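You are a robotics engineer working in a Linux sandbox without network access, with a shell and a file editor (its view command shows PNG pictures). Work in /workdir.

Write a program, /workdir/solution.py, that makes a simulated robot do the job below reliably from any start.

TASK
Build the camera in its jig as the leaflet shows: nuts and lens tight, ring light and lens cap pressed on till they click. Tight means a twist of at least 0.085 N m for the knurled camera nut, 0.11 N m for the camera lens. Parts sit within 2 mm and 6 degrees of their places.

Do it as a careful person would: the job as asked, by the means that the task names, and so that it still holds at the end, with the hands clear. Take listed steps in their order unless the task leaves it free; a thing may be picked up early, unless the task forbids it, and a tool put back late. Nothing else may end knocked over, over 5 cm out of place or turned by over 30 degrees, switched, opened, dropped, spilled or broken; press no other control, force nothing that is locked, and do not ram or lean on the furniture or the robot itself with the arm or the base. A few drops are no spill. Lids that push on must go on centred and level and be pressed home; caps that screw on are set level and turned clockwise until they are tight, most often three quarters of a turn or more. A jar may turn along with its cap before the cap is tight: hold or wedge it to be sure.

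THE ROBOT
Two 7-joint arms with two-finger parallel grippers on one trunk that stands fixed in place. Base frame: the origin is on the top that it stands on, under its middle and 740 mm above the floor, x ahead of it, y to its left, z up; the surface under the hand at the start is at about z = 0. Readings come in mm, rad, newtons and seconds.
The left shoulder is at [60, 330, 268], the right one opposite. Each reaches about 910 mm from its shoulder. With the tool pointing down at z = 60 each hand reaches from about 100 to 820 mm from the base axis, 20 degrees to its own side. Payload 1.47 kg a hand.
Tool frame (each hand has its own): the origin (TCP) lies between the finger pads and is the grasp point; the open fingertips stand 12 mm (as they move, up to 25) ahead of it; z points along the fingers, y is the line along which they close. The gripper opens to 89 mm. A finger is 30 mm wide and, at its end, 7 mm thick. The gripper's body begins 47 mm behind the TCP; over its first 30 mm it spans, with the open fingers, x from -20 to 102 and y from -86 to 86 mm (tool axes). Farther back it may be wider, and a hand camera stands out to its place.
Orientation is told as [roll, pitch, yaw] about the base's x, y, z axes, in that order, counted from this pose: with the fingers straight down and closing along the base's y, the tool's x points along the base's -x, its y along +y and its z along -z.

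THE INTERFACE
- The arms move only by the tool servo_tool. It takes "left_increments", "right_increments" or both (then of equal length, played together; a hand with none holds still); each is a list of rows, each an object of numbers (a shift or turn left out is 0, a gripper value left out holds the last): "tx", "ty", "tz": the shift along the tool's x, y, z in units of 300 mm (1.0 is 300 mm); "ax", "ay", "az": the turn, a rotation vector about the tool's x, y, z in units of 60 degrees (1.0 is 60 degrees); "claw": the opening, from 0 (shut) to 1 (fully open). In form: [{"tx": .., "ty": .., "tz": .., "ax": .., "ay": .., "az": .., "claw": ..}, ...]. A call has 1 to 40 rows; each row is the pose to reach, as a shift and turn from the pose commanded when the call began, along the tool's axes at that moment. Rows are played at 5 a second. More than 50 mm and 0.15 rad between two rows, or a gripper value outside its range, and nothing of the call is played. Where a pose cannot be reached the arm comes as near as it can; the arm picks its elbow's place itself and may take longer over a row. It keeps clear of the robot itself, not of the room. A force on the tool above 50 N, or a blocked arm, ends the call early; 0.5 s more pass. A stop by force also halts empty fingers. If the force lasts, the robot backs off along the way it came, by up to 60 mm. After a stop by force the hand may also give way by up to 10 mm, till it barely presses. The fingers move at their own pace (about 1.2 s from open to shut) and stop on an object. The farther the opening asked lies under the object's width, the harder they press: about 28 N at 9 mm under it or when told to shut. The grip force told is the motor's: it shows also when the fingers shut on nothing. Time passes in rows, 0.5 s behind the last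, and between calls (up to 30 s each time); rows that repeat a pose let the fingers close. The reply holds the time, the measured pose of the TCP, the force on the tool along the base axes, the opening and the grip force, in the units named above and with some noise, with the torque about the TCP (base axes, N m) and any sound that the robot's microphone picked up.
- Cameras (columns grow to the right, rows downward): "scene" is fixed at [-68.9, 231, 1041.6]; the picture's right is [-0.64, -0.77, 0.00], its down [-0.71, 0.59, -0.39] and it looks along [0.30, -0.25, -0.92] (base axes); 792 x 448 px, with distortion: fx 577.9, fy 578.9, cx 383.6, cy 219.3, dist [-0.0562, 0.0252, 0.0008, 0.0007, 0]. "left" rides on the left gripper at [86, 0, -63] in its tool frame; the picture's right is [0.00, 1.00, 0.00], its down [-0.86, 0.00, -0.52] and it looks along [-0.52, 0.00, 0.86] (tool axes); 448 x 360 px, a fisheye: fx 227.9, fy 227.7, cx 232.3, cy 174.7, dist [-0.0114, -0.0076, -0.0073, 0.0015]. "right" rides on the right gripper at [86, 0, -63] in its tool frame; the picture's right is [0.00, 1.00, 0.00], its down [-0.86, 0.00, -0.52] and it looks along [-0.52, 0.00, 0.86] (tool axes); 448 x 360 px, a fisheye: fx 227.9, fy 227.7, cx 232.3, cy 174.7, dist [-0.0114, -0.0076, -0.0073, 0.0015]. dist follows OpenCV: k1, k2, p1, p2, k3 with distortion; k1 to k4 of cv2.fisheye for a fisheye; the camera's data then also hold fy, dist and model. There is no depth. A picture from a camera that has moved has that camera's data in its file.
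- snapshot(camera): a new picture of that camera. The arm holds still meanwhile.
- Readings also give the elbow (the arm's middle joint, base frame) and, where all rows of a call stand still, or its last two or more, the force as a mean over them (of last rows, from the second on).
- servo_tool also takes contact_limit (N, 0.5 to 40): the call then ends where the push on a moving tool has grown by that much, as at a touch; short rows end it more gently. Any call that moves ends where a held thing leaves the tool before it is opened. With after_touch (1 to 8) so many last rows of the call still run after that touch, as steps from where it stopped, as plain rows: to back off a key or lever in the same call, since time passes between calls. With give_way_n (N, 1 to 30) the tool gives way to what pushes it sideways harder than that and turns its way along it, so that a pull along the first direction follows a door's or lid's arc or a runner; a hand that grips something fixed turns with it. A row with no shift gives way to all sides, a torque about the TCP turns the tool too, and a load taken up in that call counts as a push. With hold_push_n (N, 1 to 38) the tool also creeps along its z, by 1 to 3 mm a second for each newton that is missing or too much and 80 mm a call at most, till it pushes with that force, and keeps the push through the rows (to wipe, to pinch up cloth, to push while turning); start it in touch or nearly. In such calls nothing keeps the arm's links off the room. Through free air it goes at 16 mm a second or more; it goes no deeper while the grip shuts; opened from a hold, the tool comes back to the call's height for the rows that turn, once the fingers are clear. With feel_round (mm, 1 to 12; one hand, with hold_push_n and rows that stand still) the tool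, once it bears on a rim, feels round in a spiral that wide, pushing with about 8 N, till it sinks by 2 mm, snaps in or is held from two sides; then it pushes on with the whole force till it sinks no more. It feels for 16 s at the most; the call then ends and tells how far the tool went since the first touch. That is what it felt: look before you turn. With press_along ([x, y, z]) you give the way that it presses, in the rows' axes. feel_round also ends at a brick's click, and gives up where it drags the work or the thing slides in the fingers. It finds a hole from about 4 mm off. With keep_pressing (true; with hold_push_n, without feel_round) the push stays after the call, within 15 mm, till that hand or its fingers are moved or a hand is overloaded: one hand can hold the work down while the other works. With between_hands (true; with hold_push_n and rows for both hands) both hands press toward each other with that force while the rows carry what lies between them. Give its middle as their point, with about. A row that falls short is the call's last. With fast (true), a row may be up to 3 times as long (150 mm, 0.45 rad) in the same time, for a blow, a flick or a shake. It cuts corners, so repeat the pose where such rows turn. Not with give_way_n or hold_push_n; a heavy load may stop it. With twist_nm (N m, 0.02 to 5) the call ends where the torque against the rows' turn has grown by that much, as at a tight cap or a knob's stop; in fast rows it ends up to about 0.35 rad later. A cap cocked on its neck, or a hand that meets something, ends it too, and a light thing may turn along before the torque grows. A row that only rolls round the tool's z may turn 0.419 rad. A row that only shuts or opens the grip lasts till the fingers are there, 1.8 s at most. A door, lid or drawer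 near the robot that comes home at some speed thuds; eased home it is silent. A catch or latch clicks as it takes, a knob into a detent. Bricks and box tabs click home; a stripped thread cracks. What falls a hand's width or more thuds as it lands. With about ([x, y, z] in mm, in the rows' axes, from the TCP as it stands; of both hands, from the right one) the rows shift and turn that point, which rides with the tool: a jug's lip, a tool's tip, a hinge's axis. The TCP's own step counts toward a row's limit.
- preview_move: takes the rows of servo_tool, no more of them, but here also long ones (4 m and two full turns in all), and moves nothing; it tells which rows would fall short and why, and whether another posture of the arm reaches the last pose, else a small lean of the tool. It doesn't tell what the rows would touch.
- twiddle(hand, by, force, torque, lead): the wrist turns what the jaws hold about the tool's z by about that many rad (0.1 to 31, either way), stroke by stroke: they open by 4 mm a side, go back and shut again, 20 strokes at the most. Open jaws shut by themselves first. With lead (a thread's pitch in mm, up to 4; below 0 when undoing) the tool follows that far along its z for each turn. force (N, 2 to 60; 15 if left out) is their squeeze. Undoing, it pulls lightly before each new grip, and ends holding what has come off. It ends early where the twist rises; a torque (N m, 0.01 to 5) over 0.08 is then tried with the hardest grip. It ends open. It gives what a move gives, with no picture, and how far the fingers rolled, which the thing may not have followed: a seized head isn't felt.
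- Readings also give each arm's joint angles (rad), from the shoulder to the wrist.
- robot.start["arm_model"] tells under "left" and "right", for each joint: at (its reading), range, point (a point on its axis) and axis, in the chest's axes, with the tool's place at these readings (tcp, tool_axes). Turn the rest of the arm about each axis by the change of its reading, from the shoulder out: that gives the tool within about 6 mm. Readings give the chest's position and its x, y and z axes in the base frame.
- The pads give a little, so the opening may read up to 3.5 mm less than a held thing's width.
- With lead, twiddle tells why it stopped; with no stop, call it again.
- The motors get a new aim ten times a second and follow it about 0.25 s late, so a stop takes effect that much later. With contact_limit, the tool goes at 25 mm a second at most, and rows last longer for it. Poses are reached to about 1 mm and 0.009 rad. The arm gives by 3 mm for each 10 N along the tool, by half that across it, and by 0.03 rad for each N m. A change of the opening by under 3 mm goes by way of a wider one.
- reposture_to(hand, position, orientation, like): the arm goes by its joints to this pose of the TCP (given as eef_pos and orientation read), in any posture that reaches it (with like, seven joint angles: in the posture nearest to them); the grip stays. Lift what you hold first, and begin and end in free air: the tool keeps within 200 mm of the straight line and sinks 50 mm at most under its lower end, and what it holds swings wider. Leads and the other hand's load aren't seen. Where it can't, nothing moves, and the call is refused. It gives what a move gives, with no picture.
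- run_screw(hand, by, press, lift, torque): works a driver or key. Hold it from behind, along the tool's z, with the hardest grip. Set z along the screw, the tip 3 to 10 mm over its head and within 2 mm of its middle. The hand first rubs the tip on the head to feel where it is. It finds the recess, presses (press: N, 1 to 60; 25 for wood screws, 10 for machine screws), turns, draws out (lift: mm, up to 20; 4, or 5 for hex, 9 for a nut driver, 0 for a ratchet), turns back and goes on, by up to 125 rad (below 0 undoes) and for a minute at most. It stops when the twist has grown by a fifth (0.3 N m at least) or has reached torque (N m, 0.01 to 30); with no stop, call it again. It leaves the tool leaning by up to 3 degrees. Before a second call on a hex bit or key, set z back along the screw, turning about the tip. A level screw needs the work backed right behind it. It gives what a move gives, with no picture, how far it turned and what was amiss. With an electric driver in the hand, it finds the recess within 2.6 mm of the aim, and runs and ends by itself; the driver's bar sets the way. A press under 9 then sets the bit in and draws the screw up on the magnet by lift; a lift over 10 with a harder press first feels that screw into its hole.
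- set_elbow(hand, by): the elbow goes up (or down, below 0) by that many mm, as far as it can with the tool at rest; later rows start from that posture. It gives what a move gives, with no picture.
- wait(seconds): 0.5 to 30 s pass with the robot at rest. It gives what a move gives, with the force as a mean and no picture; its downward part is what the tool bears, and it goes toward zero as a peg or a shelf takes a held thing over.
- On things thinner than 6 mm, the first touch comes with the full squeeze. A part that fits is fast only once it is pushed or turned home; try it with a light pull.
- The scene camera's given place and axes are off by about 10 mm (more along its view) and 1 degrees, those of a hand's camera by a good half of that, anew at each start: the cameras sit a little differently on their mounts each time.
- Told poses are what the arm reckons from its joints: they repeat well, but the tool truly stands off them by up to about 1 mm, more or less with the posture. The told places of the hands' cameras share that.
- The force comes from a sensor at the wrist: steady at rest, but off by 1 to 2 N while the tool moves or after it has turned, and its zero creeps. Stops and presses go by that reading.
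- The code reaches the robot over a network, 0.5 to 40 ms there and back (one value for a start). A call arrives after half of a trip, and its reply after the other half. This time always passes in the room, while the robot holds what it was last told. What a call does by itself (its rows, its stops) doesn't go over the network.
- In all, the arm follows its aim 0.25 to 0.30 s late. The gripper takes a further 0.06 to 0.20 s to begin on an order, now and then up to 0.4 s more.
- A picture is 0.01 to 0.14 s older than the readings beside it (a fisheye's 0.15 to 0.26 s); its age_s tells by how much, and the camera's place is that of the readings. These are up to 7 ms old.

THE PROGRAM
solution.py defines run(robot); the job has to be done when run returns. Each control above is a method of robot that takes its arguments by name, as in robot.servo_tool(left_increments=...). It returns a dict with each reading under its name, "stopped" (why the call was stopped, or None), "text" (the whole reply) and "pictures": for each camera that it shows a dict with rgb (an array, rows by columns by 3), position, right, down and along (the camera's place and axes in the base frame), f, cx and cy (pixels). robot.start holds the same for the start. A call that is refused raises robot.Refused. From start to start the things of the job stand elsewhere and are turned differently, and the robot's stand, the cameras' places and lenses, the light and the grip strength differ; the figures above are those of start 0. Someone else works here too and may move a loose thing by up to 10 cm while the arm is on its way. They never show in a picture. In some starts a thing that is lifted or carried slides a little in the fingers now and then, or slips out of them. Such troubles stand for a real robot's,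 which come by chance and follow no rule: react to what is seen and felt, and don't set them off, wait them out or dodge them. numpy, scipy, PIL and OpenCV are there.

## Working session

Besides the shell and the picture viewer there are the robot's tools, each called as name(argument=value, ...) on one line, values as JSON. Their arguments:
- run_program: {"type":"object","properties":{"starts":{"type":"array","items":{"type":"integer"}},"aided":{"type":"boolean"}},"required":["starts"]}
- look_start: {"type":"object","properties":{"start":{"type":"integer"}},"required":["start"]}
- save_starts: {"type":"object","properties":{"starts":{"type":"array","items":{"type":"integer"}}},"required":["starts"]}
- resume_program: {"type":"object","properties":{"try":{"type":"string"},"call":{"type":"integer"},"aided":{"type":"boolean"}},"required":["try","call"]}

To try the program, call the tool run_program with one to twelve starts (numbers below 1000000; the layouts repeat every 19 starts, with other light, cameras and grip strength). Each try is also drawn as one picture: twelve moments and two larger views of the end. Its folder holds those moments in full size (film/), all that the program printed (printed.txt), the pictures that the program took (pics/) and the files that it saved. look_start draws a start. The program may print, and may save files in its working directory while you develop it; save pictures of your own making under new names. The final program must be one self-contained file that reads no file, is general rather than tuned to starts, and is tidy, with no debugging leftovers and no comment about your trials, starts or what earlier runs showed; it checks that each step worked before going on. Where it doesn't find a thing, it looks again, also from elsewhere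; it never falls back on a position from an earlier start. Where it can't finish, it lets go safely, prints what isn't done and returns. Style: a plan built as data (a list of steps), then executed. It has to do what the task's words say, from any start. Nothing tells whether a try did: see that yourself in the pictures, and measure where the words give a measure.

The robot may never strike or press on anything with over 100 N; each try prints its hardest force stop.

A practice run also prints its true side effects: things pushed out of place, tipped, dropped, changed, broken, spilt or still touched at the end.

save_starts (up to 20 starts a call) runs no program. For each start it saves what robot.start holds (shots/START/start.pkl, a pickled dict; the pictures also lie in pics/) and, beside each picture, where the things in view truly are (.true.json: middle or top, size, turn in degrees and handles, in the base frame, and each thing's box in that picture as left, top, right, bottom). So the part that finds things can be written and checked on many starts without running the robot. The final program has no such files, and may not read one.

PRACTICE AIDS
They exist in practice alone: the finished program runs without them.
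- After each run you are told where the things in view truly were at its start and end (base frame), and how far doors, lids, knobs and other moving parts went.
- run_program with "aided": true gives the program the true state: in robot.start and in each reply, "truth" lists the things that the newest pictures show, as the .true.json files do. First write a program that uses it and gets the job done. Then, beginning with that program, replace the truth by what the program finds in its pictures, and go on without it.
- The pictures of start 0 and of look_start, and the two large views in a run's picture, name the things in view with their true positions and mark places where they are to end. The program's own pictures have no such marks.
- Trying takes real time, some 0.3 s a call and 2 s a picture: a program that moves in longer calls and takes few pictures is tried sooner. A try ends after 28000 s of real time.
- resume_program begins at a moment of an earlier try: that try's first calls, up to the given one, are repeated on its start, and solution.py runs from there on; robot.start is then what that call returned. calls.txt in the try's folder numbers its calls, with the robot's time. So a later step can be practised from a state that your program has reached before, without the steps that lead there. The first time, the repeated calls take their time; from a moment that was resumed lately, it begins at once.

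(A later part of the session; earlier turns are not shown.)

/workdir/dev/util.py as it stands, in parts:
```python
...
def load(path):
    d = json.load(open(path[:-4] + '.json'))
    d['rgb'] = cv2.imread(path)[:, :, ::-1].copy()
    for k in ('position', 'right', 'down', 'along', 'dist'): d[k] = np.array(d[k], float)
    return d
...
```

```bash
cd /workdir/dev; cat src/10_head.py src/20_shapes.py src/30_vision.py
```

```text
"""Builds the camera in its jig, part by part, in the order of the leaflet (see PLAN).

Lengths are in mm, angles in rad; a pose is a 4 x 4 matrix in the base frame.
"""
import itertools
import math
from collections import namedtuple
from dataclasses import dataclass

import cv2
import numpy as np
from numpy.linalg import inv, norm
from scipy.spatial.transform import Rotation


class Setback(Exception):
    """A try did not work out; the step may be tried again."""


# ---------------------------------------------------------------- geometry

X, Y, Z = np.eye(3)
DOWN = np.diag([-1.0, 1.0, -1.0, 1.0])


def frame(position=(0, 0, 0), turn=(0, 0, 0)):
    pose = np.eye(4)
    pose[:3, :3] = Rotation.from_rotvec(turn).as_matrix()
    pose[:3, 3] = position
    return pose


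def shift(x=0.0, y=0.0, z=0.0):
    return frame((x, y, z))


def spin(angle, axis=Z):
    return frame(turn=angle * axis)


def apply(pose, points):
    return np.asarray(points, float) @ pose[:3, :3].T + pose[:3, 3]


def turn_of(pose):
    return Rotation.from_matrix(pose[:3, :3]).as_rotvec()


def heading(pose):
    """The turn of a pose about the vertical, its lean left aside."""
    return math.atan2(pose[1, 0] - pose[0, 1], pose[0, 0] + pose[1, 1])


def lean(pose):
    return math.acos(np.clip(pose[2, 2], -1, 1))


def wrap(angle, period=2 * math.pi):
    return (angle + period / 2) % period - period / 2


def between(start, end, step, turn_step):
    """Evenly spaced poses on the straight way from start to end."""
    move, turn = end[:3, 3] - start[:3, 3], turn_of(end @ inv(start))
    count = max(1, math.ceil(max(norm(move) / step, norm(turn) / turn_step)))
    poses = []
    for share in np.arange(1, count + 1) / count:
        pose = frame(turn=share * turn) @ start
        pose[:3, 3] = start[:3, 3] + share * move
        poses.append(pose)
    return poses


# ---------------------------------------------------------------- shapes

# An upright box, rod or hole. 'tone' is the way its colour differs from what lies round it (None:
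# any way); 'edges' names those that pictures show well: the 'far' and 'near' half of the top rim,
# the 'foot' and the 'sides'.
Solid = namedtuple('Solid', 'shape x y half bottom top tone edges', defaults=(None, ''))

OUTLINE, RIM = 'far foot sides', 'far near'
BRIGHT, DARK = (1, 1, 1), (-1, -1, -1)
BRASS, RED, GREEN, BLUE = (0.7, 0.2, -1), (0.6, -1, -1), (-1, 0.2, -0.6), (-1, -0.6, 0.8)
STUDS, POSTS = ((19, -19), (-19, 19)), ((19, 19), (-19, -19))
STUD_TOP = 78.0


def box(half_x, half_y, bottom, top, tone=None, edges='', at=(0, 0)):
    return Solid('box', *at, (half_x, half_y), bottom, top, tone, edges)


def rod(radius, bottom, top, tone=None, edges='', at=(0, 0)):
    return Solid('rod', *at, (radius, radius), bottom, top, tone, edges)


def hole(radius, top, tone=DARK, at=(0, 0)):
    return Solid('hole', *at, (radius, radius), top, top, tone, 'far')


def walls(half_x, half_y, thickness, top):
    half = thickness / 2
    return ([box(half, half_y, 0, top, at=(side * (half_x - half), 0)) for side in (1, -1)]
            + [box(half_x, half, 0, top, at=(0, side * (half_y - half))) for side in (1, -1)])


def opening(half_x, half_y, top, tone=None):
    return Solid('slot', 0, 0, (half_x, half_y), top, top, tone, 'far')


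def fingertip(gap):
    """How far the fingertips stand ahead of the TCP: they swing on links 55 mm long."""
    return math.sqrt(55 ** 2 - (gap / 2 - 9) ** 2) - 30


def gripper(gap):
    """The hand in its tool frame, without its camera."""
    tip, inner = fingertip(gap), gap / 2
    solids = [box(21, 50, -62, -47), box(38, 52, -150, -62), rod(43, -290, -150)]
    for side in (1, -1):
        solids += [box(16, 3.5, tip - 40, tip, at=(0, side * (inner + 3.5))),
                   box(11, 3, tip - 40, tip - 6, at=(0, side * (inner + 9.5))),
                   box(15, 13, tip - 75, tip - 38, at=(0, side * (inner + 14))),
                   box(8, 12, tip - 85, tip - 50, at=(0, side * min(inner + 38, 74)))]
    return solids


HAND_CAMERA = [box(17, 16, -88, -47, at=(86, 0)), box(22, 8, -120, -75, at=(58, 0))]
JIG = ([box(54.2, 67.3, 0, 15.5, None, RIM), box(35.2, 35.2, 16, 22.5, BRASS, 'far'),
        box(29.2, 29.2, 16, 26.8, DARK, 'far'), box(25.7, 25.7, 26, 31)]
       + [rod(3, 31, 35, BRIGHT, RIM, at) for at in POSTS]
       + [rod(4.5, 31, 35, BRASS, RIM, at) for at in STUDS]
       + [rod(1.9, 35, STUD_TOP, None, 'sides', at) for at in STUDS])


@dataclass(eq=False)
class Part:
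    """A kind of part; its frame lies in the middle of its underside."""
    name: str
    solids: list
    sides: int      # how many times a turn it looks the same; 0 if it is round
    width: float    # between the faces that are gripped
    bite: tuple     # heights on the part that the fingertips may reach down to, the best first

    @property
    def height(self):
        return max(solid.top for solid in self.solids)


def board(tone):
    return [box(24, 24, 0, 1.6, tone, OUTLINE)] + [hole(2.5, 1.6, None, at) for at in STUDS]


POWER_BOARD = Part('power board', board(BLUE) + [
    box(6, 6, 1.6, 8), rod(4, 1.6, 12, at=(14, 4)), rod(4, 1.6, 12, at=(-14, -4))], 2, 48, (-2.5,))
SENSOR_BOARD = Part('sensor board', board(GREEN) + [
    box(8, 9, 1.6, 4), box(2.5, 9, 1.6, 6, at=(18, 0)), box(2.5, 9, 1.6, 6, at=(-18, 0))], 2, 48, (-3.5,))
SPACER = Part('board spacer', [rod(5.9, 0, 16, DARK, OUTLINE), hole(3, 16)], 0, 11.8, (9, 10.5))
SHELL = Part('camera shell', [box(29, 29, 0, 34, BLUE, OUTLINE), opening(26, 26, 34, DARK)], 4, 58, (18, 24))
PLATE = Part('front plate', [box(29, 29, 0, 5.6, None, RIM), rod(12.7, 5.6, 12.8), hole(10.9, 12.8, None)]
             + [hole(2.5, 5.6, DARK, at) for at in STUDS], 2, 58, (1.2,))
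NUT = Part('knurled camera nut', [rod(7, 0, 14.6, BRASS, OUTLINE), hole(2.2, 14.6)], 0, 14, (8.5, 10))
FILTER = Part('infrared filter', [rod(9.9, 0, 12, RED, OUTLINE + ' near'), hole(7.4, 12, (-1, 0, 0))], 0, 20, (7.8,))
LENS = Part('camera lens', [rod(16.5, 0, 25, DARK, OUTLINE), rod(12.6, 25, 49, DARK, 'far sides')], 0, 33, (12,))
RING = Part('ring light', [rod(27, 0, 12.3, BRIGHT, RIM), hole(24.8, 12.3), hole(16, 12.3, BRIGHT),
                           hole(13.1, 12.3)], 0, 54, (2, 5))
CAP = Part('lens cap', [rod(15.8, 0, 11.8, (1, -0.4, -1), OUTLINE + ' near')], 0, 32, (3, 6))


# ---------------------------------------------------------------- measuring in pictures

CAMERA_PLACE = np.array([86.0, 0.0, -63.0])
CAMERA_AXES = np.array([[0.0, 1.0, 0.0], [-0.8557, 0.0, -0.5174], [-0.5174, 0.0, 0.8557]])


class View:
    """A picture from a hand's camera, with the tool's pose and the finger gap at that moment."""

    def __init__(self, picture, tool, gap, mount):
        self.image = picture['rgb'].astype(np.float32)
        self.centre = np.array([picture['cx'], picture['cy']])
        self.focal = np.array([picture['f'], picture['fy']])
        self.warp = np.r_[np.asarray(picture['dist'])[3::-1], 1.0]
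        self.tool, self.gap = tool, gap
        self.remount(mount)

    def remount(self, mount):
        """Corrects the camera's seat on the hand by a shift and a turn."""
        self.mount = mount
        self.eye = apply(self.tool, CAMERA_PLACE + mount[:3])
        self.axes = frame(turn=mount[3:])[:3, :3] @ CAMERA_AXES @ self.tool[:3, :3].T

    def project(self, points):
        local = (points - self.eye) @ self.axes.T
        off = norm(local[..., :2], axis=-1) + 1e-9
        angle = np.arctan2(off, local[..., 2])
        scale = angle * np.polyval(self.warp, np.minimum(angle, 1.3) ** 2) / off
        return self.centre + self.focal * local[..., :2] * scale[..., None]

    def sample(self, pixels):
        pixels = pixels.astype(np.float32)
        return cv2.remap(self.image, pixels[..., 0], pixels[..., 1], cv2.INTER_CUBIC)

    def sees(self, points, others=()):
        """Which points lie in the picture, hidden neither by the hand nor by (solids, pose) of others."""
        pixels = self.project(points)
        size = np.array(self.image.shape[1::-1])
        seen = ((pixels > 3) & (pixels < size - 4)).all(-1) & (norm(pixels - size / 2, axis=-1) < 0.49 * size[0])
        for solids, pose in [(gripper(self.gap), self.tool), *others]:
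            back = inv(pose)
            seen[seen] = ~hidden(apply(back, points[seen]), apply(back, self.eye), solids)
        return seen


def hidden(points, eye, solids, slack=0.25):
    """Which points have one of the solids between them and the eye."""
    blocked = np.zeros(len(points), bool)
    ray = eye - points
    ray = np.where(np.abs(ray) < 1e-9, 1e-9, ray)
    for solid in solids:
        if solid.top == solid.bottom:
            continue
        origin = points - [solid.x, solid.y, (solid.bottom + solid.top) / 2]
        half = np.array([*solid.half, (solid.top - solid.bottom) / 2]) - slack
        first, second = (-half - origin) / ray, (half - origin) / ray
        enter = np.maximum(np.minimum(first, second).max(1), 0)
        leave = np.minimum(np.maximum(first, second).min(1), 1)
        if solid.shape == 'rod':
            flat = (ray[:, :2] ** 2).sum(1)
            middle = -(origin[:, :2] * ray[:, :2]).sum(1) / flat
            chord = np.sqrt(np.maximum(middle ** 2 - ((origin[:, :2] ** 2).sum(1) - half[0] ** 2) / flat, 0))
            enter, leave = np.maximum(enter, middle - chord), np.minimum(leave, middle + chord)
        blocked |= leave > enter
    return blocked


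def perimeter(solid, pitch):
    """Points round a solid at height 0, with their outward normals."""
    if solid.shape in ('rod', 'hole'):
        count = int(np.clip(2 * math.pi * solid.half[0] / pitch, 20, 72))
        angle = np.arange(count) * 2 * math.pi / count
        normals = np.c_[np.cos(angle), np.sin(angle), 0 * angle]
        return normals * solid.half[0] + [solid.x, solid.y, 0], normals
    points, normals = [], []
    half = np.array([*solid.half, 0])
    for normal in (X, Y, -X, -Y):
        along = np.cross(Z, normal)
        length = np.abs(along) @ half
        steps = np.linspace(0.8 - length, length - 0.8, max(2, int(length / pitch)))
        points.append(normal * half + steps[:, None] * along)
        normals.append(np.tile(normal, (len(steps), 1)))
    return np.vstack(points) + [solid.x, solid.y, 0], np.vstack(normals)


def edge_points(solids, eye):
    """The edges that show from the eye, as rows of: point, direction, way inward, tone."""
    rows = []

    def add(points, *columns, where=slice(None)):
        rows.append(np.hstack([np.broadcast_to(c, points.shape) for c in (points, *columns)])[where])

    for solid in solids:
        points, normals = perimeter(solid, 1.2)
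        along = np.cross(Z, normals)
        facing = (((eye - points) * normals).sum(1) > 0) & (solid.top > solid.bottom)
        tone = np.zeros(3) if solid.tone is None else np.array(solid.tone) / norm(solid.tone)
        if 'far' in solid.edges:
            add(points + solid.top * Z, along, -normals, tone, where=~facing)
        if 'near' in solid.edges:
            add(points + solid.top * Z, along, -normals, 0 * tone, where=facing)
        if 'foot' in solid.edges:
            add(points + solid.bottom * Z, along, Z - 0.3 * normals, tone, where=facing)
        axis, radius = np.array([solid.x, solid.y, 0]), solid.half[0]
        away = (eye - axis)[:2]
        if 'sides' in solid.edges and solid.shape == 'rod' and norm(away) > 1.3 * radius + 0.1 * abs(eye[2]):
            heights = np.arange(solid.bottom + 0.7, solid.top - 0.5, 1.4)
            for side in (1, -1):
                angle = math.atan2(away[1], away[0]) + side * math.acos(radius / norm(away))
                normal = np.array([math.cos(angle), math.sin(angle), 0])
                add(axis + radius * normal + heights[:, None] * Z, Z, -normal, tone)
    rows = np.vstack(rows)
    return rows[~hidden(rows[:, :3], eye, solids)]


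Marks = namedtuple('Marks', 'points normals pixels weights')


def shown_edges(view, solids, pose, others=()):
    """The model's edge points in sight, with their tones, pixels and outward normals in the picture."""
    rows = edge_points(solids, apply(inv(pose), view.eye))
    points, directions, inward, tones = np.hsplit(rows[view.sees(apply(pose, rows[:, :3]), others)], 4)
    pixels = view.project(apply(pose, points))
    along = view.project(apply(pose, points + 0.1 * directions)) - pixels
    normals = along[:, ::-1] * [1, -1] / (norm(along, axis=1)[:, None] + 1e-12)
    normals[((view.project(apply(pose, points + 0.1 * inward)) - pixels) * normals).sum(1) > 0] *= -1
    return points, tones, pixels, normals


def contrast(slope, tones):
    """How strongly colour steps (points x samples x 3) speak for edges of these tones."""
    return np.where(tones.any(1)[:, None], (slope * tones[:, None]).sum(2), norm(slope, axis=2))


def search(views, solids, poses, reach, step):
    """Tries the poses, shifted by up to reach along x, y and z; gives the best one and its score."""
    axes = [np.arange(-(r // step), r // step + 1) * step for r in reach]
    offsets = np.stack(np.meshgrid(*axes), -1).reshape(-1, 3).astype(np.float32)
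    totals, counts = np.zeros((len(poses), len(offsets))), np.zeros((len(poses), 1))
    for view in views:
        blur = max(0.7, 0.55 * step * view.focal[0] / norm(view.eye - poses[0][:3, 3]))
        soft = cv2.GaussianBlur(view.image, (0, 0), blur)
        slopes = [cv2.Sobel(soft, cv2.CV_32F, *order) * (-0.31 * blur) for order in ((1, 0), (0, 1))]
        for index, pose in enumerate(poses):
            edges = shown_edges(view, solids, pose)
            points, tones, _, normals = (column[::1 + len(edges[0]) // 130] for column in edges)
            if len(points):
                pixels = view.project(apply(pose, points)[:, None] + offsets).astype(np.float32)
                slope = sum(cv2.remap(slopes[k], pixels, None, cv2.INTER_LINEAR) * normals[:, k, None, None]
                            for k in (0, 1))
                totals[index] += np.tanh(contrast(slope, tones) / 30).sum(0)
                counts[index] += len(points)
    scores = totals / np.maximum(counts, 15)
    index, best = np.unravel_index(scores.argmax(), scores.shape)
    return frame(offsets[best]) @ poses[index], float(scores[index, best])


def find_edges(view, solids, pose, span, others):
    """For each edge point of the model, the best edge in the picture within span pixels across it."""
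    points, tones, pixels, normals = shown_edges(view, solids, pose, others)
    if not len(points):
        return Marks(points, normals, pixels, np.zeros(0))
    along = normals[:, ::-1] * [1, -1]
    offsets = np.arange(-span - 1, span + 1.01, 0.25)
    line = pixels[:, None] + offsets[:, None] * normals[:, None]
    profile = sum(view.sample(line + aside * along[:, None]) for aside in (-0.8, 0, 0.8)) / 3
    signal, offsets = contrast(profile[:, :-6] - profile[:, 6:], tones), offsets[4:-4]
    before, here, after = signal[:, :-2], signal[:, 1:-1], signal[:, 2:]
    peaks = np.maximum(here, 0) * (here >= before) * (here > after)
    best = np.arange(len(points)), (np.sqrt(peaks) * np.exp(-(offsets / span) ** 2)).argmax(1)
    bend = np.minimum(before[best] - 2 * here[best] + after[best], -1e-6)
    found = offsets[best[1]] + 0.125 * np.clip((before[best] - after[best]) / bend, -1, 1)
    return Marks(points, normals, pixels + found[:, None] * normals, np.clip((peaks[best] - 4) / 16, 0, 1))


def align(views, solids, pose, doubt, spans=(5, 3, 2, 2), others=()):
    """Fits a model's edges to the views; gives its pose and the share of its edges that match.

    doubt: how far the pose may be off, as shifts along and turns about its own axes; six more
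    numbers let the camera's mount, which the views share, be fitted as well.
    """
    doubt = np.array(doubt, float)
    mount, state = views[0].mount, np.zeros(len(doubt))

    def pose_at(state):
        change = state * doubt
        if len(change) > 6:
            for view in views:
                view.remount(mount + change[6:])
        return pose @ frame(change[:3], change[3:6])

    def misses(state):
        trial = pose_at(state)
        return np.concatenate([((view.project(apply(trial, m.points)) - m.pixels) * m.normals).sum(1)
                               for view, m in zip(views, marks)])

    for span in spans:
        trial = pose_at(state)
        marks = [find_edges(view, solids, trial, span, others) for view in views]
        weights = np.concatenate([m.weights for m in marks])
        if len(weights) < 8:
            return trial, 0.0
        miss = misses(state)
        slopes = np.array([(misses(state + 1e-3 * unit) - miss) / 1e-3 for unit in np.eye(len(state))]).T
        step = 0 * state
        for scale in np.maximum(span * 0.6 ** np.arange(8), 0.4):
            trust = 2 * weights / (1 + ((miss + slopes @ step) / scale) ** 2) ** 2
            step = -np.linalg.solve(slopes.T @ (slopes * trust[:, None]) + np.eye(len(state)),
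                                    slopes.T @ (trust * miss) + state)
        state = state + step
    return pose_at(state), float(np.mean(weights * (np.abs(misses(state)) < 0.7)))
```

```bash
cd /workdir/dev; cat src/40_hand.py src/50_calib.py dbg.py exp_common.py exp1.py build.sh util.py
```

```text
# ---------------------------------------------------------------- the arms

OPEN = 88.9


class Link:
    """The robot, with the newest readings that it gave."""

    def __init__(self, robot):
        self.robot, self.readings = robot, robot.start

    def call(self, control, **arguments):
        try:
            reply = getattr(self.robot, control)(**arguments)
        except self.robot.Refused as refusal:
            raise Setback(f'{control} was refused: {refusal}') from refusal
        if 'left_eef_pos' in reply:
            self.readings = reply
        return reply


class Hand:
    def __init__(self, link, side):
        self.link, self.side = link, side
        self.sign = 1 if side == 'left' else -1
        self.arm = link.robot.start['arm_model'][side]
        self.shoulder = np.array(link.readings['chest position']) + self.arm['point'][0]
        self.aim = self.pose     # the pose last commanded, which rows count from
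        self.mount = np.zeros(6)
        self.jig = None          # the jig's pose as this arm measures it

    def reading(self, name):
        return np.array(self.link.readings[f'{self.side}_{name}'], float)

    @property
    def pose(self):
        pose = frame(self.reading('eef_pos'))
        pose[:3, :3] = Rotation.from_euler('xyz', self.reading('orientation')).as_matrix()
        return pose @ DOWN

    @property
    def gap(self):
        return float(self.reading('finger_gap'))

    def rows(self, poses, gap=None):
        rows = []
        for pose in poses:
            step = inv(self.aim) @ pose
            values = [*(step[:3, 3] / 300), *(turn_of(step) / math.radians(60))]
            row = dict(zip(('tx', 'ty', 'tz', 'ax', 'ay', 'az'), map(float, values)))
            if gap is not None:
                row['claw'] = float(np.clip(gap / OPEN, 0, 1))
            rows.append(row)
        return {f'{self.side}_increments': rows}

    def play(self, poses, gap=None, **options):
        """Goes through the poses; gives the reply of the last call, which tells if it was stopped."""
        for first in range(0, len(poses), 40):
            batch = poses[first:first + 40]
            reply = self.link.call('servo_tool', **self.rows(batch, gap), **options)
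            if 'out of reach' in reply['text']:
                self.aim = self.pose
                raise Setback(f'the {self.side} arm fell short')
            if reply['stopped']:
                self.aim = self.pose
                break
            self.aim = self.pose if 'hold_push_n' in options else batch[-1]
        return reply

    def follow(self, poses, gap=None):
        """Goes through the poses in free air."""
        reply = self.play([*poses, poses[-1]], gap)
        error = inv(self.aim) @ self.pose
        if norm(error[:3, 3]) > 2.5 or norm(turn_of(error)) > 0.02:
            self.aim = self.pose
        if reply['stopped']:
            raise Setback(f'the {self.side} arm was stopped: {reply["stopped"]}')

    def move(self, pose, step=30.0, gap=None):
        self.follow(between(self.aim, pose, step, 0.13), gap)

    def settle(self, pose, within=0.25):
        """Nudges the tool till it reads the pose, the joints' play notwithstanding."""
        for _ in range(8):
            now = self.pose
            move, turn = pose[:3, 3] - now[:3, 3], turn_of(pose @ inv(now))
            if norm(move * [1, 1, 0.4]) < within and norm(turn) < 0.006:
                break
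            aim = frame(turn=0.6 * turn) @ self.aim
            aim[:3, 3] = self.aim[:3, 3] + 0.7 * move
            self.move(aim)

    def set_gap(self, gap):
        self.play([self.aim] * 3, gap)

    def look(self):
        picture = self.link.call('snapshot', camera=self.side)['pictures'][self.side]
        return View(picture, self.pose, self.gap, self.mount)

    def polar(self, pose):
        """A pose as the arm's joints see it: bearing and distance from the shoulder, height, wrist winding, lean."""
        upright = pose @ DOWN
        yaw = heading(upright)
        x, y, _ = pose[:3, 3] - self.shoulder
        bearing = math.atan2(y, x)
        return np.array([bearing, math.hypot(x, y), pose[2, 3], (yaw - bearing) % (2 * math.pi),
                         *turn_of(upright @ spin(-yaw))[:2]])

    def from_polar(self, values):
        bearing, distance, height, winding, *tilt = values
        place = self.shoulder[:2] + distance * np.array([math.cos(bearing), math.sin(bearing)])
        return frame((*place, height), (*tilt, 0)) @ spin(bearing + winding) @ DOWN

    def arc(self, start, end, step=35.0):
        """Poses on a sweep round the shoulder that keeps the wrist within its range."""
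        first, last = self.polar(start), self.polar(end)
        change = last - first
        length = norm(change[:3] * [max(first[1], last[1]), 1, 1])
        turn = abs(change[0] + change[3]) + norm(change[4:])
        count = max(1, math.ceil(max(length / step, turn / 0.135)))
        return [self.from_polar(first + change * k / count) for k in range(1, count + 1)]


# ---------------------------------------------------------------- calibrating on the jig

def upright(position, yaw):
    """The tool's pose with the fingers straight down."""
    return frame(position) @ spin(yaw) @ DOWN


def calibration_poses(hand, jig):
    """Poses over the jig that differ enough to tell the camera's seat from the jig's place."""
    over = jig[:3, 3] + 108 * Z
    bearing = hand.polar(upright(over, 0))[0]
    poses = []
    for quarter in (1, 2, 3):
        centred = upright(over, bearing + hand.sign * quarter * math.pi / 2)
        poses += [centred, centred @ shift(x=-55)]
        if quarter == 2:
            poses += [frame(over) @ spin(tilt, centred[:3, 0]) @ frame(-over) @ centred @ shift(-15, 40 * tilt, -20)
                      for tilt in (0.35, -0.35)]
    return poses


def calibrate(views, jig):
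    """The camera's mount and the jig's pose, from views of the bare jig."""
    mount, places = np.zeros(6), []
    for view in views:
        view.remount(mount)
        found, _ = search([view], JIG, [jig], (27, 27, 12), 3.0)
        found, _ = search([view], JIG, [found @ spin(a) for a in (-0.04, 0, 0.04)], (3, 3, 5), 1.0)
        places.append(found[:3, 3])
    # Each view finds the jig off its true place by the camera's shift, turned with the tool.
    terms = np.vstack([np.c_[np.eye(3), -view.tool[:3, :3]] for view in views] + [10 * np.eye(6)[2]])
    seen, weights = np.r_[np.ravel(places), 0], np.ones(len(terms))
    for _ in range(6):
        answer = np.linalg.lstsq(terms * weights[:, None], seen * weights, rcond=None)[0]
        weights = 1 / np.sqrt(1 + ((terms @ answer - seen) / 1.5) ** 2)
    for view in views:
        view.remount(np.r_[answer[3:], 0, 0, 0])
    jig = frame(answer[:3]) @ spin(heading(jig))
    jig, match = align(views, JIG, jig, [3, 3, 1, 1e-4, 1e-4, 0.05, 3, 3, 3, 0.02, 0.02, 0.02], (6, 4, 3, 2, 2, 2))
    return views[0].mount, jig, match


# ---- dev helpers
import pickle, time
np.set_printoptions(precision=2, suppress=True, linewidth=200)
LOG = []
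def keep(tag, view, **kw):
    LOG.append(dict(tag=tag, rgb=view.image.astype(np.uint8), centre=view.centre, focal=view.focal, warp=view.warp, tool=view.tool, gap=view.gap, mount=view.mount, **kw))
    return view
def dump(): pickle.dump(LOG, open('log.pkl', 'wb'))
def extra(rep): return ' | '.join(l for l in rep['text'].split('\n') if not l.startswith(('t:', 'left_', 'right_', 'chest ', 'left joints', 'right joints')))
def p6(T): return np.r_[T[:3, 3], np.degrees(turn_of(T))]
def say(h, tag, rep=None):
    print(f'[{h.link.readings["t"]:.0f}] {tag}: tcp', h.pose[:3, 3], 'tip %.1f' % (h.pose[2, 3] - fingertip(h.gap)), 'F', h.reading('force'), 'M', h.reading('wrist_torque'), 'gap', h.gap, h.reading('grasp_force'), extra(rep) if rep else '')
def truth_pose(robot, name, i=0):
    t = [t for t in robot.start['truth'] if t['name'] == name][i]
    return shift(t['centre'][0], t['centre'][1], t['foot_top_z'][0]) @ spin(math.radians(t['yaw'] + 90))
def travel(h, pose, z=170):
    a = h.aim.copy(); a[2, 3] = max(z, a[2, 3]); b = pose.copy(); b[2, 3] = max(z, b[2, 3])
    h.follow(between(h.aim, a, 30, .13) + h.arc(a, b) + between(b, pose, 30, .13))
def park(h): travel(h, h.from_polar([h.sign * 0.52, 400, 280, math.pi, 0, 0]))
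def calib(h, jig):
    V = []
    for i, p in enumerate(calibration_poses(h, jig)):
        if i == 0: travel(h, p)
        else: h.follow(h.arc(h.aim, p))
        V.append(h.look())
    t = time.time(); h.mount, h.jig, m = calibrate(V, jig)
    for v in V: keep('calib', v, pose=h.jig, side=h.side)
    print('calib', h.side, h.mount[:3], np.degrees(h.mount[3:]), p6(h.jig), m, round(time.time() - t, 1), repr(h.mount.tolist()), repr(h.jig.tolist()))
def grip_frame(part, pose, spin_angle, bite, width=None):
    return pose @ spin(spin_angle) @ shift(z=bite + fingertip(width or part.width)) @ DOWN
def pick(h, part, pose, yaw, bite=None, width=None, squeeze=0.0):
    bite = part.bite[0] if bite is None else bite; width = width or part.width
    if not part.sides: pose = frame(pose[:3, 3]) @ spin(yaw); ang = 0
    else: ang = round((yaw - heading(pose)) / (math.pi / 2)) * math.pi / 2
    g = grip_frame(part, pose, ang, bite, width)
    hover = g @ shift(z=-(part.height - bite + 8))
    top = upright(hover[:3, 3] + 25 * Z, heading(hover @ DOWN)) @ shift(x=-50)
    travel(h, top); V = [h.look()]; h.move(shift(z=25) @ hover); h.move(hover); V.append(h.look())
    tilt = 0.15 if part is PLATE else 0.003
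    if part is PLATE: pose, s = search(V, part.solids, [pose @ frame(turn=(a, b, 0)) for a in (-.12, 0, .12) for b in (-.12, 0, .12)], (3, 3, 8), 1.0)
    else: pose, s = search(V, part.solids, [pose], (4, 4, 0), 1.0)
    pose, m = align(V, part.solids, pose, [2, 2, 1.0 if part is not PLATE else 3, tilt, tilt, .05 if part.sides else 1e-4], (3, 2, 2))
    for v in V: keep('pre ' + part.name, v, pose=pose, part=part.name)
    print(part.name, 'at', p6(pose), round(s, 2), round(m, 2))
    g = grip_frame(part, pose, ang, bite, width)
    h.move(g @ shift(z=-(part.height - bite + 3)), gap=width + 10); h.set_gap(width + 10)
    h.move(g, 10); h.settle(g, 0.35)
    held = inv(h.pose) @ pose
    h.set_gap(squeeze); say(h, 'gripped')
    held[1, 3] = 0
    h.move(shift(z=30) @ h.aim, 12)
    return held
def inhand(h, part, held, tag='held'):
    v = h.look()
    pose, m = align([v], part.solids, h.pose @ held, [1, 1, 1, .03, .03, .03 if part.sides else 1e-4], (4, 3, 2, 2))
    keep(tag + ' ' + part.name, v, pose=pose, part=part.name)
    print('  in hand change', p6(inv(held) @ inv(h.pose) @ pose), round(m, 2))
    return inv(h.pose) @ pose
def lower(h, dz, limit=3, step=2.0):
    rep = h.play(between(h.aim, shift(z=-dz) @ h.aim, step, .1) + [shift(z=-dz) @ h.aim], contact_limit=limit)
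    return rep
def put(h, part, held, seat, entry, use_seen=False, limit=3):
    """seat: part pose when home; entry: height of its underside where it first meets something"""
    over = shift(z=entry + 1.5 - seat[2, 3]) @ seat
    travel(h, shift(z=8) @ over @ inv(held), 150)
    seen = inhand(h, part, held, 'over')
    if use_seen: held = seen
    h.move(over @ inv(held), 5); h.settle(over @ inv(held))
    say(h, 'hover'); print('  part error', p6(inv(over) @ h.pose @ held))
    rep = lower(h, entry + 1.5 - seat[2, 3] + 1.5, limit)
    say(h, 'lowered', rep); print('  part vs seat', p6(inv(seat) @ h.pose @ held))
    return held
def let_go(h, part, seat, width=None):
    h.set_gap((width or part.width) + 8); say(h, 'opened')
    h.move(shift(z=35) @ h.aim, 15); h.set_gap(OPEN)
    v = h.look(); pose, m = align([v], part.solids, seat, [1, 1, 1, .03, .03, .03 if part.sides else 1e-4], (4, 3, 2, 2))
    keep('placed ' + part.name, v, pose=pose, part=part.name); print('  placed vs seat', p6(inv(seat) @ pose), round(m, 2))
def show_truth(link, *names):
    for t in link.readings.get('truth', []):
        if t['name'] in names: print('   truth', t['name'], t['centre'], t['yaw'], t['tilt'], t['foot_top_z'])
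def run(robot):
    link = Link(robot); L, R = Hand(link, 'left'), Hand(link, 'right')
    jig = truth_pose(robot, 'camera back') @ shift(5, -4, -16)
    try:
        park(L); calib(R, jig); park(R); calib(L, jig)
        h = L
        for part, i, yaw, at, z, entry, yaw2 in [(POWER_BOARD, 0, 0, (0, 0), 35, 78, 0), (SPACER, 0, 2.4, STUDS[0], 36.6, 78, 0.8), (SPACER, 1, 0, STUDS[1], 36.6, 78, 0.8), (SENSOR_BOARD, 0, 0, (0, 0), 52.6, 78, 0)]:
            held = pick(h, part, truth_pose(robot, part.name, i), yaw)
            inhand(h, part, held)
            seat = h.jig @ shift(*at, z) @ spin(yaw2)
            put(h, part, held, seat, entry)
            let_go(h, part, seat)
            h.move(shift(z=0.1) @ h.aim); show_truth(link, part.name)
    finally: dump()
#!/bin/bash
# usage: build.sh [extra files...]  -> /workdir/solution.py
cd /workdir/dev; cat src/*.py "$@" > /workdir/solution.py
import json, glob, cv2, numpy as np
def load(path):
    d = json.load(open(path[:-4] + '.json'))
    d['rgb'] = cv2.imread(path)[:, :, ::-1].copy()
    for k in ('position', 'right', 'down', 'along', 'dist'): d[k] = np.array(d[k], float)
    return d
def proj(pic, P):
    P = np.asarray(P, float) - pic['position']
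    x, y, z = P @ pic['right'], P @ pic['down'], P @ pic['along']
    k = pic['dist']
    if pic['model'] == 'fisheye':
        r = np.hypot(x, y) + 1e-9; t = np.arctan2(r, z); t2 = t * t
        s = t * (1 + t2 * (k[0] + t2 * (k[1] + t2 * (k[2] + t2 * k[3])))) / r
        return np.stack([pic['cx'] + pic['f'] * x * s, pic['cy'] + pic['fy'] * y * s], -1)
    x, y = x / z, y / z; r2 = x * x + y * y; s = 1 + r2 * (k[0] + r2 * (k[1] + r2 * k[4]))
    return np.stack([pic['cx'] + pic['f'] * (x * s + 2 * k[2] * x * y + k[3] * (r2 + 2 * x * x)), pic['cy'] + pic['fy'] * (y * s + k[2] * (r2 + 2 * y * y) + 2 * k[3] * x * y)], -1)
def plane(pic, o, u, v, w, h, res):
    a, b = np.meshgrid((np.arange(int(w / res)) + .5) * res - w / 2, (np.arange(int(h / res)) + .5) * res - h / 2)
    uv = proj(pic, np.asarray(o, float) + a[..., None] * np.asarray(u, float) + b[..., None] * np.asarray(v, float)).astype(np.float32)
    return cv2.remap(pic['rgb'], uv[..., 0], uv[..., 1], cv2.INTER_CUBIC)
def save(name, im): cv2.imwrite('/workdir/pics/' + name + '.png', np.ascontiguousarray(im[:, :, ::-1]) if im.ndim == 3 else im)
def tile(ims, n):
    h = max(i.shape[0] for i in ims); w = max(i.shape[1] for i in ims)
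    ims = [np.pad(i, ((0, h - i.shape[0]), (0, w - i.shape[1]), (0, 0))) for i in ims]
    while len(ims) % n: ims.append(np.zeros_like(ims[0]))
    return np.vstack([np.hstack(ims[i:i + n]) for i in range(0, len(ims), n)])
def up(im, s): return cv2.resize(im, None, fx=s, fy=s, interpolation=cv2.INTER_CUBIC)
```

```bash
cd /workdir; cat runs/008_start0/printed.txt | cut -c1-420; ls runs/008_start0 runs/008_start0/film; head -20 runs/008_start0/calls.txt | cut -c1-200
```

```text
calib right [ 7.68 -6.21 -2.22] [ 0.   -0.52 -0.23] [354.83  80.92  -1.12   0.    -0.     0.02] 0.7874588116425943 2.3 [7.679546744099563, -6.212241405960636, -2.2243009938905676, 6.0487836546998955e-05, -0.009083583426818073, -0.0039954304305336715] [[0.9999999285411687, -0.0003773181589961861, -2.3423591282258438e-05, 354.8302596933644], [0.00037731813613213364, 0.999999928815029, -9.80523564271638e-07, 80.91654876
calib left [-2.37  0.9   7.84] [ 0.32  0.13 -0.3 ] [355.19  79.98  -0.36   0.    -0.     0.03] 0.7627035636438252 2.9 [-2.3662270668157257, 0.8955464586743724, 7.837397956293828, 0.005554609611370881, 0.0021840277046316085, -0.005200027298938048] [[0.9999998690466432, -0.0005117614037355413, -2.6385823974789463e-06, 355.19224990617494], [0.0005117613898006228, 0.9999998690361965, -5.279187249102079e-06, 79.9838556323
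power board at [417.63 328.95  14.29  -0.01  -0.04   0.11] 0.68 0.91
[70] gripped: tcp [417.8 329.2  34.2] tip 11.3 F [-0.1 -0.1  0.2] M [0.02 0.   0.01] gap 48.1 26.5 
  in hand change [-0.35  0.05 -0.14  0.34 -0.24  0.01] 0.62
  in hand change [-0.32  0.16 -0.1  -0.02 -0.6   0.25] 0.54
[84] hover: tcp [355.   80.1  99.6] tip 76.7 F [ 0.3  0.  -0.1] M [0.   0.04 0.  ] gap 48.1 26.9 
  part error [-0.17  0.08  0.39 -0.01 -0.04  0.08]
[90] lowered: tcp [355.5  79.6  53.9] tip 31.0 F [-0.1  0.   0.5] M [0.01 0.02 0.  ] gap 48.1 27.0 stopped in row 25 (left hand): the force on the tool changed by as much as was asked; the commanded pose now lies on the row's line, as far along as the tool got
  part vs seat [ 0.33 -0.42 -0.45 -0.01 -0.04  0.08]
[91] opened: tcp [355.5  79.6  53.8] tip 32.1 F [ 0.1 -0.1 -0.2] M [0.01 0.02 0.  ] gap 55.6 0.1 
  placed vs seat [-0.09 -0.41 -0.23  0.09  0.73 -0.16] 0.42
   truth power board [354.0, 80.0, 41.0] -90.0 0 [35.0, 47.0]
board spacer at [263.1  153.12  -0.05  -0.03   0.02 137.51] 0.92 0.97
[117] gripped: tcp [263.5 153.6  34.8] tip 9.9 F [-0.2  7.3  2. ] M [-1.05 -0.05  0.01] gap 11.7 28.1 
  in hand change [ 0.43 -0.15 -0.01 -0.14 -0.29 -0.  ] 0.66
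  in hand change [ 0.51  0.1  -0.21  0.26 -0.1   0.  ] 0.49
[127] hover: tcp [374.4  60.8 114.4] tip 89.5 F [0.  3.1 0.8] M [-0.44  0.    0.  ] gap 11.7 27.8 
  part error [-0.17 -0.1   0.05  0.01  0.14 -0.26]
[132] lowered: tcp [374.2  60.6  71.1] tip 46.2 F [ 0.2 -0.1  0.3] M [0. 0. 0.] gap 11.7 27.6 stopped in row 24 (left hand): the force on the tool changed by as much as was asked; the commanded pose now lies on the row's line, as far along as the tool got
  part vs seat [-0.45 -0.1   0.01  0.01  0.14 -0.26]
[134] opened: tcp [374.2  60.5  71.2] tip 46.2 F [ 0.1 -0.4  0.6] M [0.03 0.   0.  ] gap 19.5 0.1 
  placed vs seat [ 0.11  0.4  -0.08 -0.22 -0.09 -0.  ] 0.77
   truth board spacer [374.0, 61.0, 45.0] 156.0 0 [37.0, 53.0]
   truth board spacer [443.0, 153.0, 8.0] 68.0 0 [0.0, 16.0]
board spacer at [443.74 153.11  -1.24  -0.     0.01  -0.  ] 0.79 0.86
[151] gripped: tcp [443.7 153.   33.1] tip 8.2 F [-0.1 -3.1 -0.9] M [ 0.44 -0.01  0.01] gap 11.7 27.7 
  in hand change [0.15 0.12 0.09 0.29 0.39 0.  ] 0.55
  in hand change [ 0.08  0.17  0.19  0.28 -0.12  0.  ] 0.56
[160] hover: tcp [336.3  98.8 114.1] tip 89.2 F [-0.4 -0.1 -0.1] M [ 0.   -0.06  0.  ] gap 11.7 28.4 
  part error [-0.21 -0.1   0.16  0.05  0.18 -0.14]
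[165] lowered: tcp [336.6  99.3  69.7] tip 44.8 F [ 0.1 -0.1  0.4] M [0.01 0.   0.  ] gap 11.7 27.3 stopped in row 24 (left hand): the force on the tool changed by as much as was asked; the commanded pose now lies on the row's line, as far along as the tool got
  part vs seat [ 0.36  0.03 -0.98  0.05  0.18 -0.14]
[167] opened: tcp [336.7  99.   71.3] tip 46.3 F [-0.8  0.5  3.2] M [-0.04  0.02 -0.02] gap 19.5 0.0 
  placed vs seat [-0.16 -0.24 -0.21  0.09 -0.19 -0.  ] 0.8
   truth board spacer [374.0, 61.0, 45.0] 156.0 0 [37.0, 53.0]
   truth board spacer [336.0, 99.0, 45.0] 114.0 0 [37.0, 53.0]
sensor board at [417.23 241.44  14.15   0.01   0.06  -0.17] 0.57 0.72
[182] gripped: tcp [417.3 241.4  33.6] tip 10.7 F [ 0.2 -3.1 -0.6] M [0.44 0.05 0.  ] gap 48.1 27.0 
  in hand change [ 0.42 -0.03 -0.06  0.16  0.14  0.23] 0.53
  in hand change [ 0.1   0.   -0.2  -0.91  0.29  0.26] 0.46
[195] hover: tcp [355.5  79.   98.6] tip 75.7 F [ 0.2 -2.9 -0.9] M [ 0.41  0.04 -0.01] gap 48.1 27.5 
  part error [ 0.23 -1.02 -0.15 -0.1   0.06 -0.2 ]
[196] lowered: tcp [355.6  79.   95.9] tip 73.0 F [ 0.   0.  -0.1] M [ 0.02  0.01 -0.01] gap 48.1 27.2 stopped in row 4 (left hand): the force on the tool changed by as much as was asked; the commanded pose now lies on the row's line, as far along as the tool got
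  part vs seat [ 0.31 -1.02 24.41 -0.1   0.12 -0.2 ]
[198] opened: tcp [355.7  79.   95.9] tip 74.2 F [ 0.  -0.2 -0.2] M [ 0.02  0.   -0.01] gap 55.6 0.1 
  placed vs seat [ 0.31 -0.98 -0.49  0.28  0.06  0.11] 0.53
   truth sensor board [355.0, 79.0, 56.0] -90.0 0 [53.0, 59.0]
runs/008_start0:
calls.txt
film
film.png
log.pkl
pics
printed.txt
solution.py

runs/008_start0/film:
00_0s.png
01_14s.png
02_38s.png
03_51s.png
04_69s.png
05_90s.png
06_101s.png
07_122s.png
08_142s.png
09_159s.png
10_187s.png
11_202s.png
1 6.8 s servo_tool
2 10.0 s servo_tool
3 10.0 s snapshot
4 11.2 s servo_tool
5 11.2 s snapshot
6 14.4 s servo_tool
7 14.4 s snapshot
8 15.6 s servo_tool
9 15.6 s snapshot
10 16.9 s servo_tool
11 17.0 s snapshot
12 18.9 s servo_tool
13 18.9 s snapshot
14 22.7 s servo_tool
15 22.7 s snapshot
16 23.9 s servo_tool
17 23.9 s snapshot
18 32.6 s servo_tool
19 38.4 s servo_tool
20 38.4 s snapshot
```

View /workdir/start0/pics/000_scene.png

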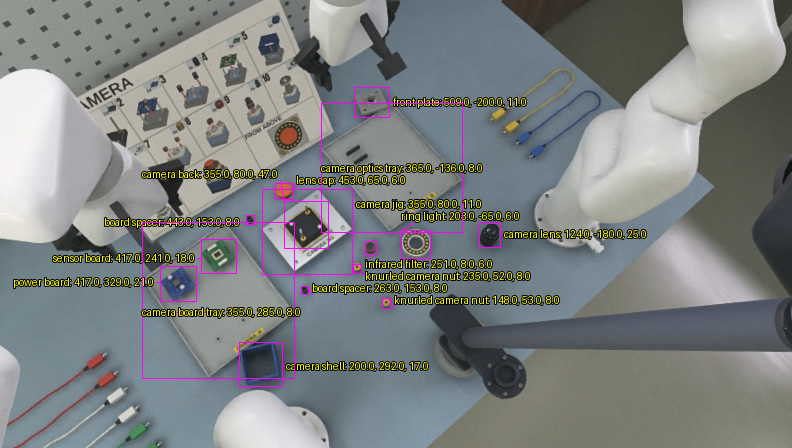

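```bash
cd /workdir; grep '^calib' runs/008_start0/printed.txt | sed 's/^\(calib [a-z]*\).*[0-9] \(\[-\?[0-9]\.[0-9]\{8,\}.*\)$/\1 \2/' | cut -c1-700; python3 - <<'E'
import pickle,json
s=pickle.load(open('shots/0/start.pkl','rb'))
print(s.keys())
print(json.dumps(s['arm_model'])[:2500])
E
grep -A18 -m1 'start 0' all_truth.txt | cut -c1-200; tail -3 runs/008_start0/calls.txt
```

```text
calib right [7.679546744099563, -6.212241405960636, -2.2243009938905676, 6.0487836546998955e-05, -0.009083583426818073, -0.0039954304305336715] [[0.9999999285411687, -0.0003773181589961861, -2.3423591282258438e-05, 354.8302596933644], [0.00037731813613213364, 0.999999928815029, -9.80523564271638e-07, 80.91654876929083], [2.342395958419689e-05, 9.716853484004274e-07, 0.999999999725187, -1.1179957022822695], [0.0, 0.0, 0.0, 1.0]]
calib left [-2.3662270668157257, 0.8955464586743724, 7.837397956293828, 0.005554609611370881, 0.0021840277046316085, -0.005200027298938048] [[0.9999998690466432, -0.0005117614037355413, -2.6385823974789463e-06, 355.19224990617494], [0.0005117613898006228, 0.9999998690361965, -5.279187249102079e-06, 79.98385563233366], [2.6412837361973425e-06, 5.27783623317995e-06, 0.999999999982584, -0.3596294755355683], [0.0, 0.0, 0.0, 1.0]]
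dict_keys(['stopped', 'text', 't', 'left_eef_pos', 'left_orientation', 'left_force', 'left_wrist_torque', 'left_finger_gap', 'left_grasp_force', 'left_joint angles', 'left_elbow', 'right_eef_pos', 'right_orientation', 'right_force', 'right_wrist_torque', 'right_finger_gap', 'right_grasp_force', 'right_joint angles', 'right_elbow', 'chest position', 'chest axes', 'pictures', 'arm_model'])
{"left": {"at": [1.38981, -0.99257, -0.70354, 2.18271, -0.58713, 1.78041, -2.32408], "range": [[-3.05433, 3.05433], [-2.02458, 2.05949], [-3.05433, 3.05433], [-0.05236, 3.15905], [-3.05433, 3.05433], [-1.65806, 3.10669], [-3.05433, 3.05433]], "point": [[60.0, 330.0, 0.0], [60.0, 330.0, 0.0], [15.8, 571.4, 160.2], [53.2, 555.9, 193.7], [304.4, 350.8, 328.3], [304.4, 350.8, 328.3], [356.4, 295.3, 231.4]], "axis": [[0.0, 0.0, -1.0], [0.9837, 0.1801, 0.0], [0.1508, -0.8237, -0.5466], [0.6864, 0.4851, -0.5417], [-0.6689, 0.7134, -0.2088], [0.7295, 0.684, 0.0], [-0.0004, 0.0005, 1.0]], "slides": [false, false, false, false, false, false, false], "tcp": [356.5, 295.2, 81.6], "tool_axes": [[-1.0, 0.0, -0.0004], [0.0, 1.0, -0.0005], [0.0004, -0.0005, -1.0]]}, "right": {"at": [0.64595, -0.20717, 0.02531, 1.89072, 0.00332, 1.45665, -2.46999], "range": [[-3.05433, 3.05433], [-2.02458, 2.05949], [-3.05433, 3.05433], [-0.05236, 3.15905], [-3.05433, 3.05433], [-1.65806, 3.10669], [-3.05433, 3.05433]], "point": [[60.0, -330.0, 0.0], [60.0, -330.0, 0.0], [11.9, -366.3, 286.8], [52.1, -334.3, 297.6], [325.4, -117.2, 336.0], [325.4, -117.2, 336.0], [385.2, -70.0, 239.1]], "axis": [[0.0, 0.0, 1.0], [-0.602, 0.7985, 0.0], [-0.1642, -0.1238, 0.9786], [-0.6216, 0.7833, -0.0052], [0.7787, 0.6172, -0.1125], [-0.6213, 0.7836, -0.0019], [0.0022, -0.0007, -1.0]], "slides": [false, false, false, false, false, false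, false], "tcp": [385.5, -70.1, 89.3], "tool_axes": [[-1.0, 0.0012, -0.0022], [0.0012, 1.0, -0.0007], [0.0022, -0.0007, -1.0]]}}
145 201.1 s servo_tool
146 201.1 s snapshot
147 202.1 s servo_tool
```

```bash
cd /workdir; head -c 2500 all_truth.txt; echo; python3 - <<'E'
import json
t=json.load(open('shots/0/pics/000_scene.true.json'))
print(type(t)); print(json.dumps(t)[:1200])
E
```

```text
--- 0
board spacer         [263, 153, 8] -112 0 [0, 16] slr 
board spacer         [443, 153, 8] 68 0 [0, 16] slr 
camera back          [355, 80, 47] -90 0 [16, 78] slr 
camera board tray    [355, 285, 8] -90 0 [0, 15] slr 
camera jig           [355, 80, 11] -90 0 [0, 22] slr 
camera lens          [124, -180, 25] -4 0 [0, 50] slr 
camera optics tray   [365, -136, 8] -92 0 [0, 15] slr 
camera shell         [200, 292, 17] 155 0 [0, 34] slr 
front plate          [509, -200, 11] -110 8 [0, 23] slr 
infrared filter      [251, 8, 6] -23 0 [0, 12] slr 
knurled camera nut   [148, 53, 8] -35 0 [0, 15] slr 
knurled camera nut   [235, 52, 8] -19 0 [0, 15] slr 
lens cap             [453, 65, 6] -8 0 [0, 12] slr 
power board          [417, 329, 21] -90 0 [15, 27] slr 
ring light           [203, -65, 6] 6 0 [0, 12] slr 
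sensor board         [417, 241, 18] -90 0 [15, 21] slr 
--- 1
board spacer         [51, 226, 8] 96 0 [0, 16] slr 
board spacer         [256, 372, 8] 113 0 [0, 16] slr 
camera back          [305, 30, 47] -90 0 [16, 78] slr 
camera board tray    [315, 236, 8] -92 0 [0, 15] slr 
camera leaflet       [578, 51, 133] -89 0 [0, 265] slr 
camera lens          [228, -117, 30] -7 0 [5, 55] slr 
camera optics tray   [305, -175, 8] -90 0 [0, 15] slr 
camera shell         [303, 237, 22] -92 0 [5, 39] slr 
front plate          [299, 155, 15] 156 5 [5, 25] slr 
infrared filter      [321, -316, 6] -52 0 [0, 12] slr 
knurled camera nut   [386, -74, 8] 99 0 [0, 15] slr 
knurled camera nut   [407, -4, 8] 4 0 [0, 15] slr 
lens cap             [314, -120, 11] -133 0 [5, 17] slr 
power board          [379, 278, 21] -92 0 [15, 27] slr 
ring light           [372, -221, 11] -97 0 [5, 17] slr 
sensor board         [376, 190, 18] -92 0 [15, 21] slr 
--- 2
board spacer         [271, 72, 8] 104 0 [0, 16] slr 
board spacer         [327, 212, 13] 73 0 [5, 21] slr 
camera back          [355, 80, 47] -90 0 [16, 78] slr 
camera board tray    [355, 285, 8] -90 0 [0, 15] slr 
camera leaflet       [634, 155, 133] -90 0 [0, 265] slr 
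camera lens          [247, 5, 25] -115 0 [0, 50] slr 
camera optics tray   [355, -125, 8] -90 0 [0, 15] slr 
camera shell         [192, 316, 17] -68 0 [0, 34] slr 
front plate          [378, -66, 18] -116 10 [5, 32] slr 
infrared filter      [440, -280, 6] 19 0 [0, 12] slr 
knurled camera nut   [197, -87, 8] -50 0 [0, 15] slr 
knurled camera nut   [470, 158, 8] 142 0 [0, 15] slr 
lens cap             [69, -146, 6] 176 0 [0, 12] slr 
power board          [417, 329
<class 'dict'>
{"time_s": 0.0, "things": [{"name": "power board", "centre": [417.0, 329.0, 21.0], "size": [48.0, 48.0, 12.0], "yaw": -90.0, "tilt": 0, "foot_top_z": [15.0, 27.0], "box": [160, 266, 196, 301]}, {"name": "board spacer", "centre": [263.0, 153.0, 8.0], "size": [12.0, 11.0, 16.0], "yaw": -112.0, "tilt": 0, "foot_top_z": [0.0, 16.0], "box": [301, 286, 308, 294]}, {"name": "board spacer", "centre": [443.0, 153.0, 8.0], "size": [12.0, 11.0, 16.0], "yaw": 68.0, "tilt": 0, "foot_top_z": [0.0, 16.0], "box": [246, 215, 254, 224]}, {"name": "sensor board", "centre": [417.0, 241.0, 18.0], "size": [48.0, 48.0, 6.0], "yaw": -90.0, "tilt": 0, "foot_top_z": [15.0, 21.0], "box": [201, 239, 236, 273]}, {"name": "camera shell", "centre": [200.0, 292.0, 17.0], "size": [58.0, 58.0, 34.0], "yaw": 155.0, "tilt": 0, "foot_top_z": [0.0, 34.0], "box": [239, 342, 282, 386]}, {"name": "front plate", "centre": [509.0, -200.0, 11.0], "size": [58.0, 58.0, 13.0], "yaw": -110.0, "tilt": 8, "foot_top_z": [0.0, 23.0], "box": [354, 87, 389, 117]}, {"name": "infrared filter", "centre": [251.0, 8.0, 6.0], "size": [20.0, 20.0, 12.0], "yaw": -23.0, "tilt": 0, "foot_top_z": [0.0, 12.0], "box": [365, 241, 376, 254]}, {"name
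```

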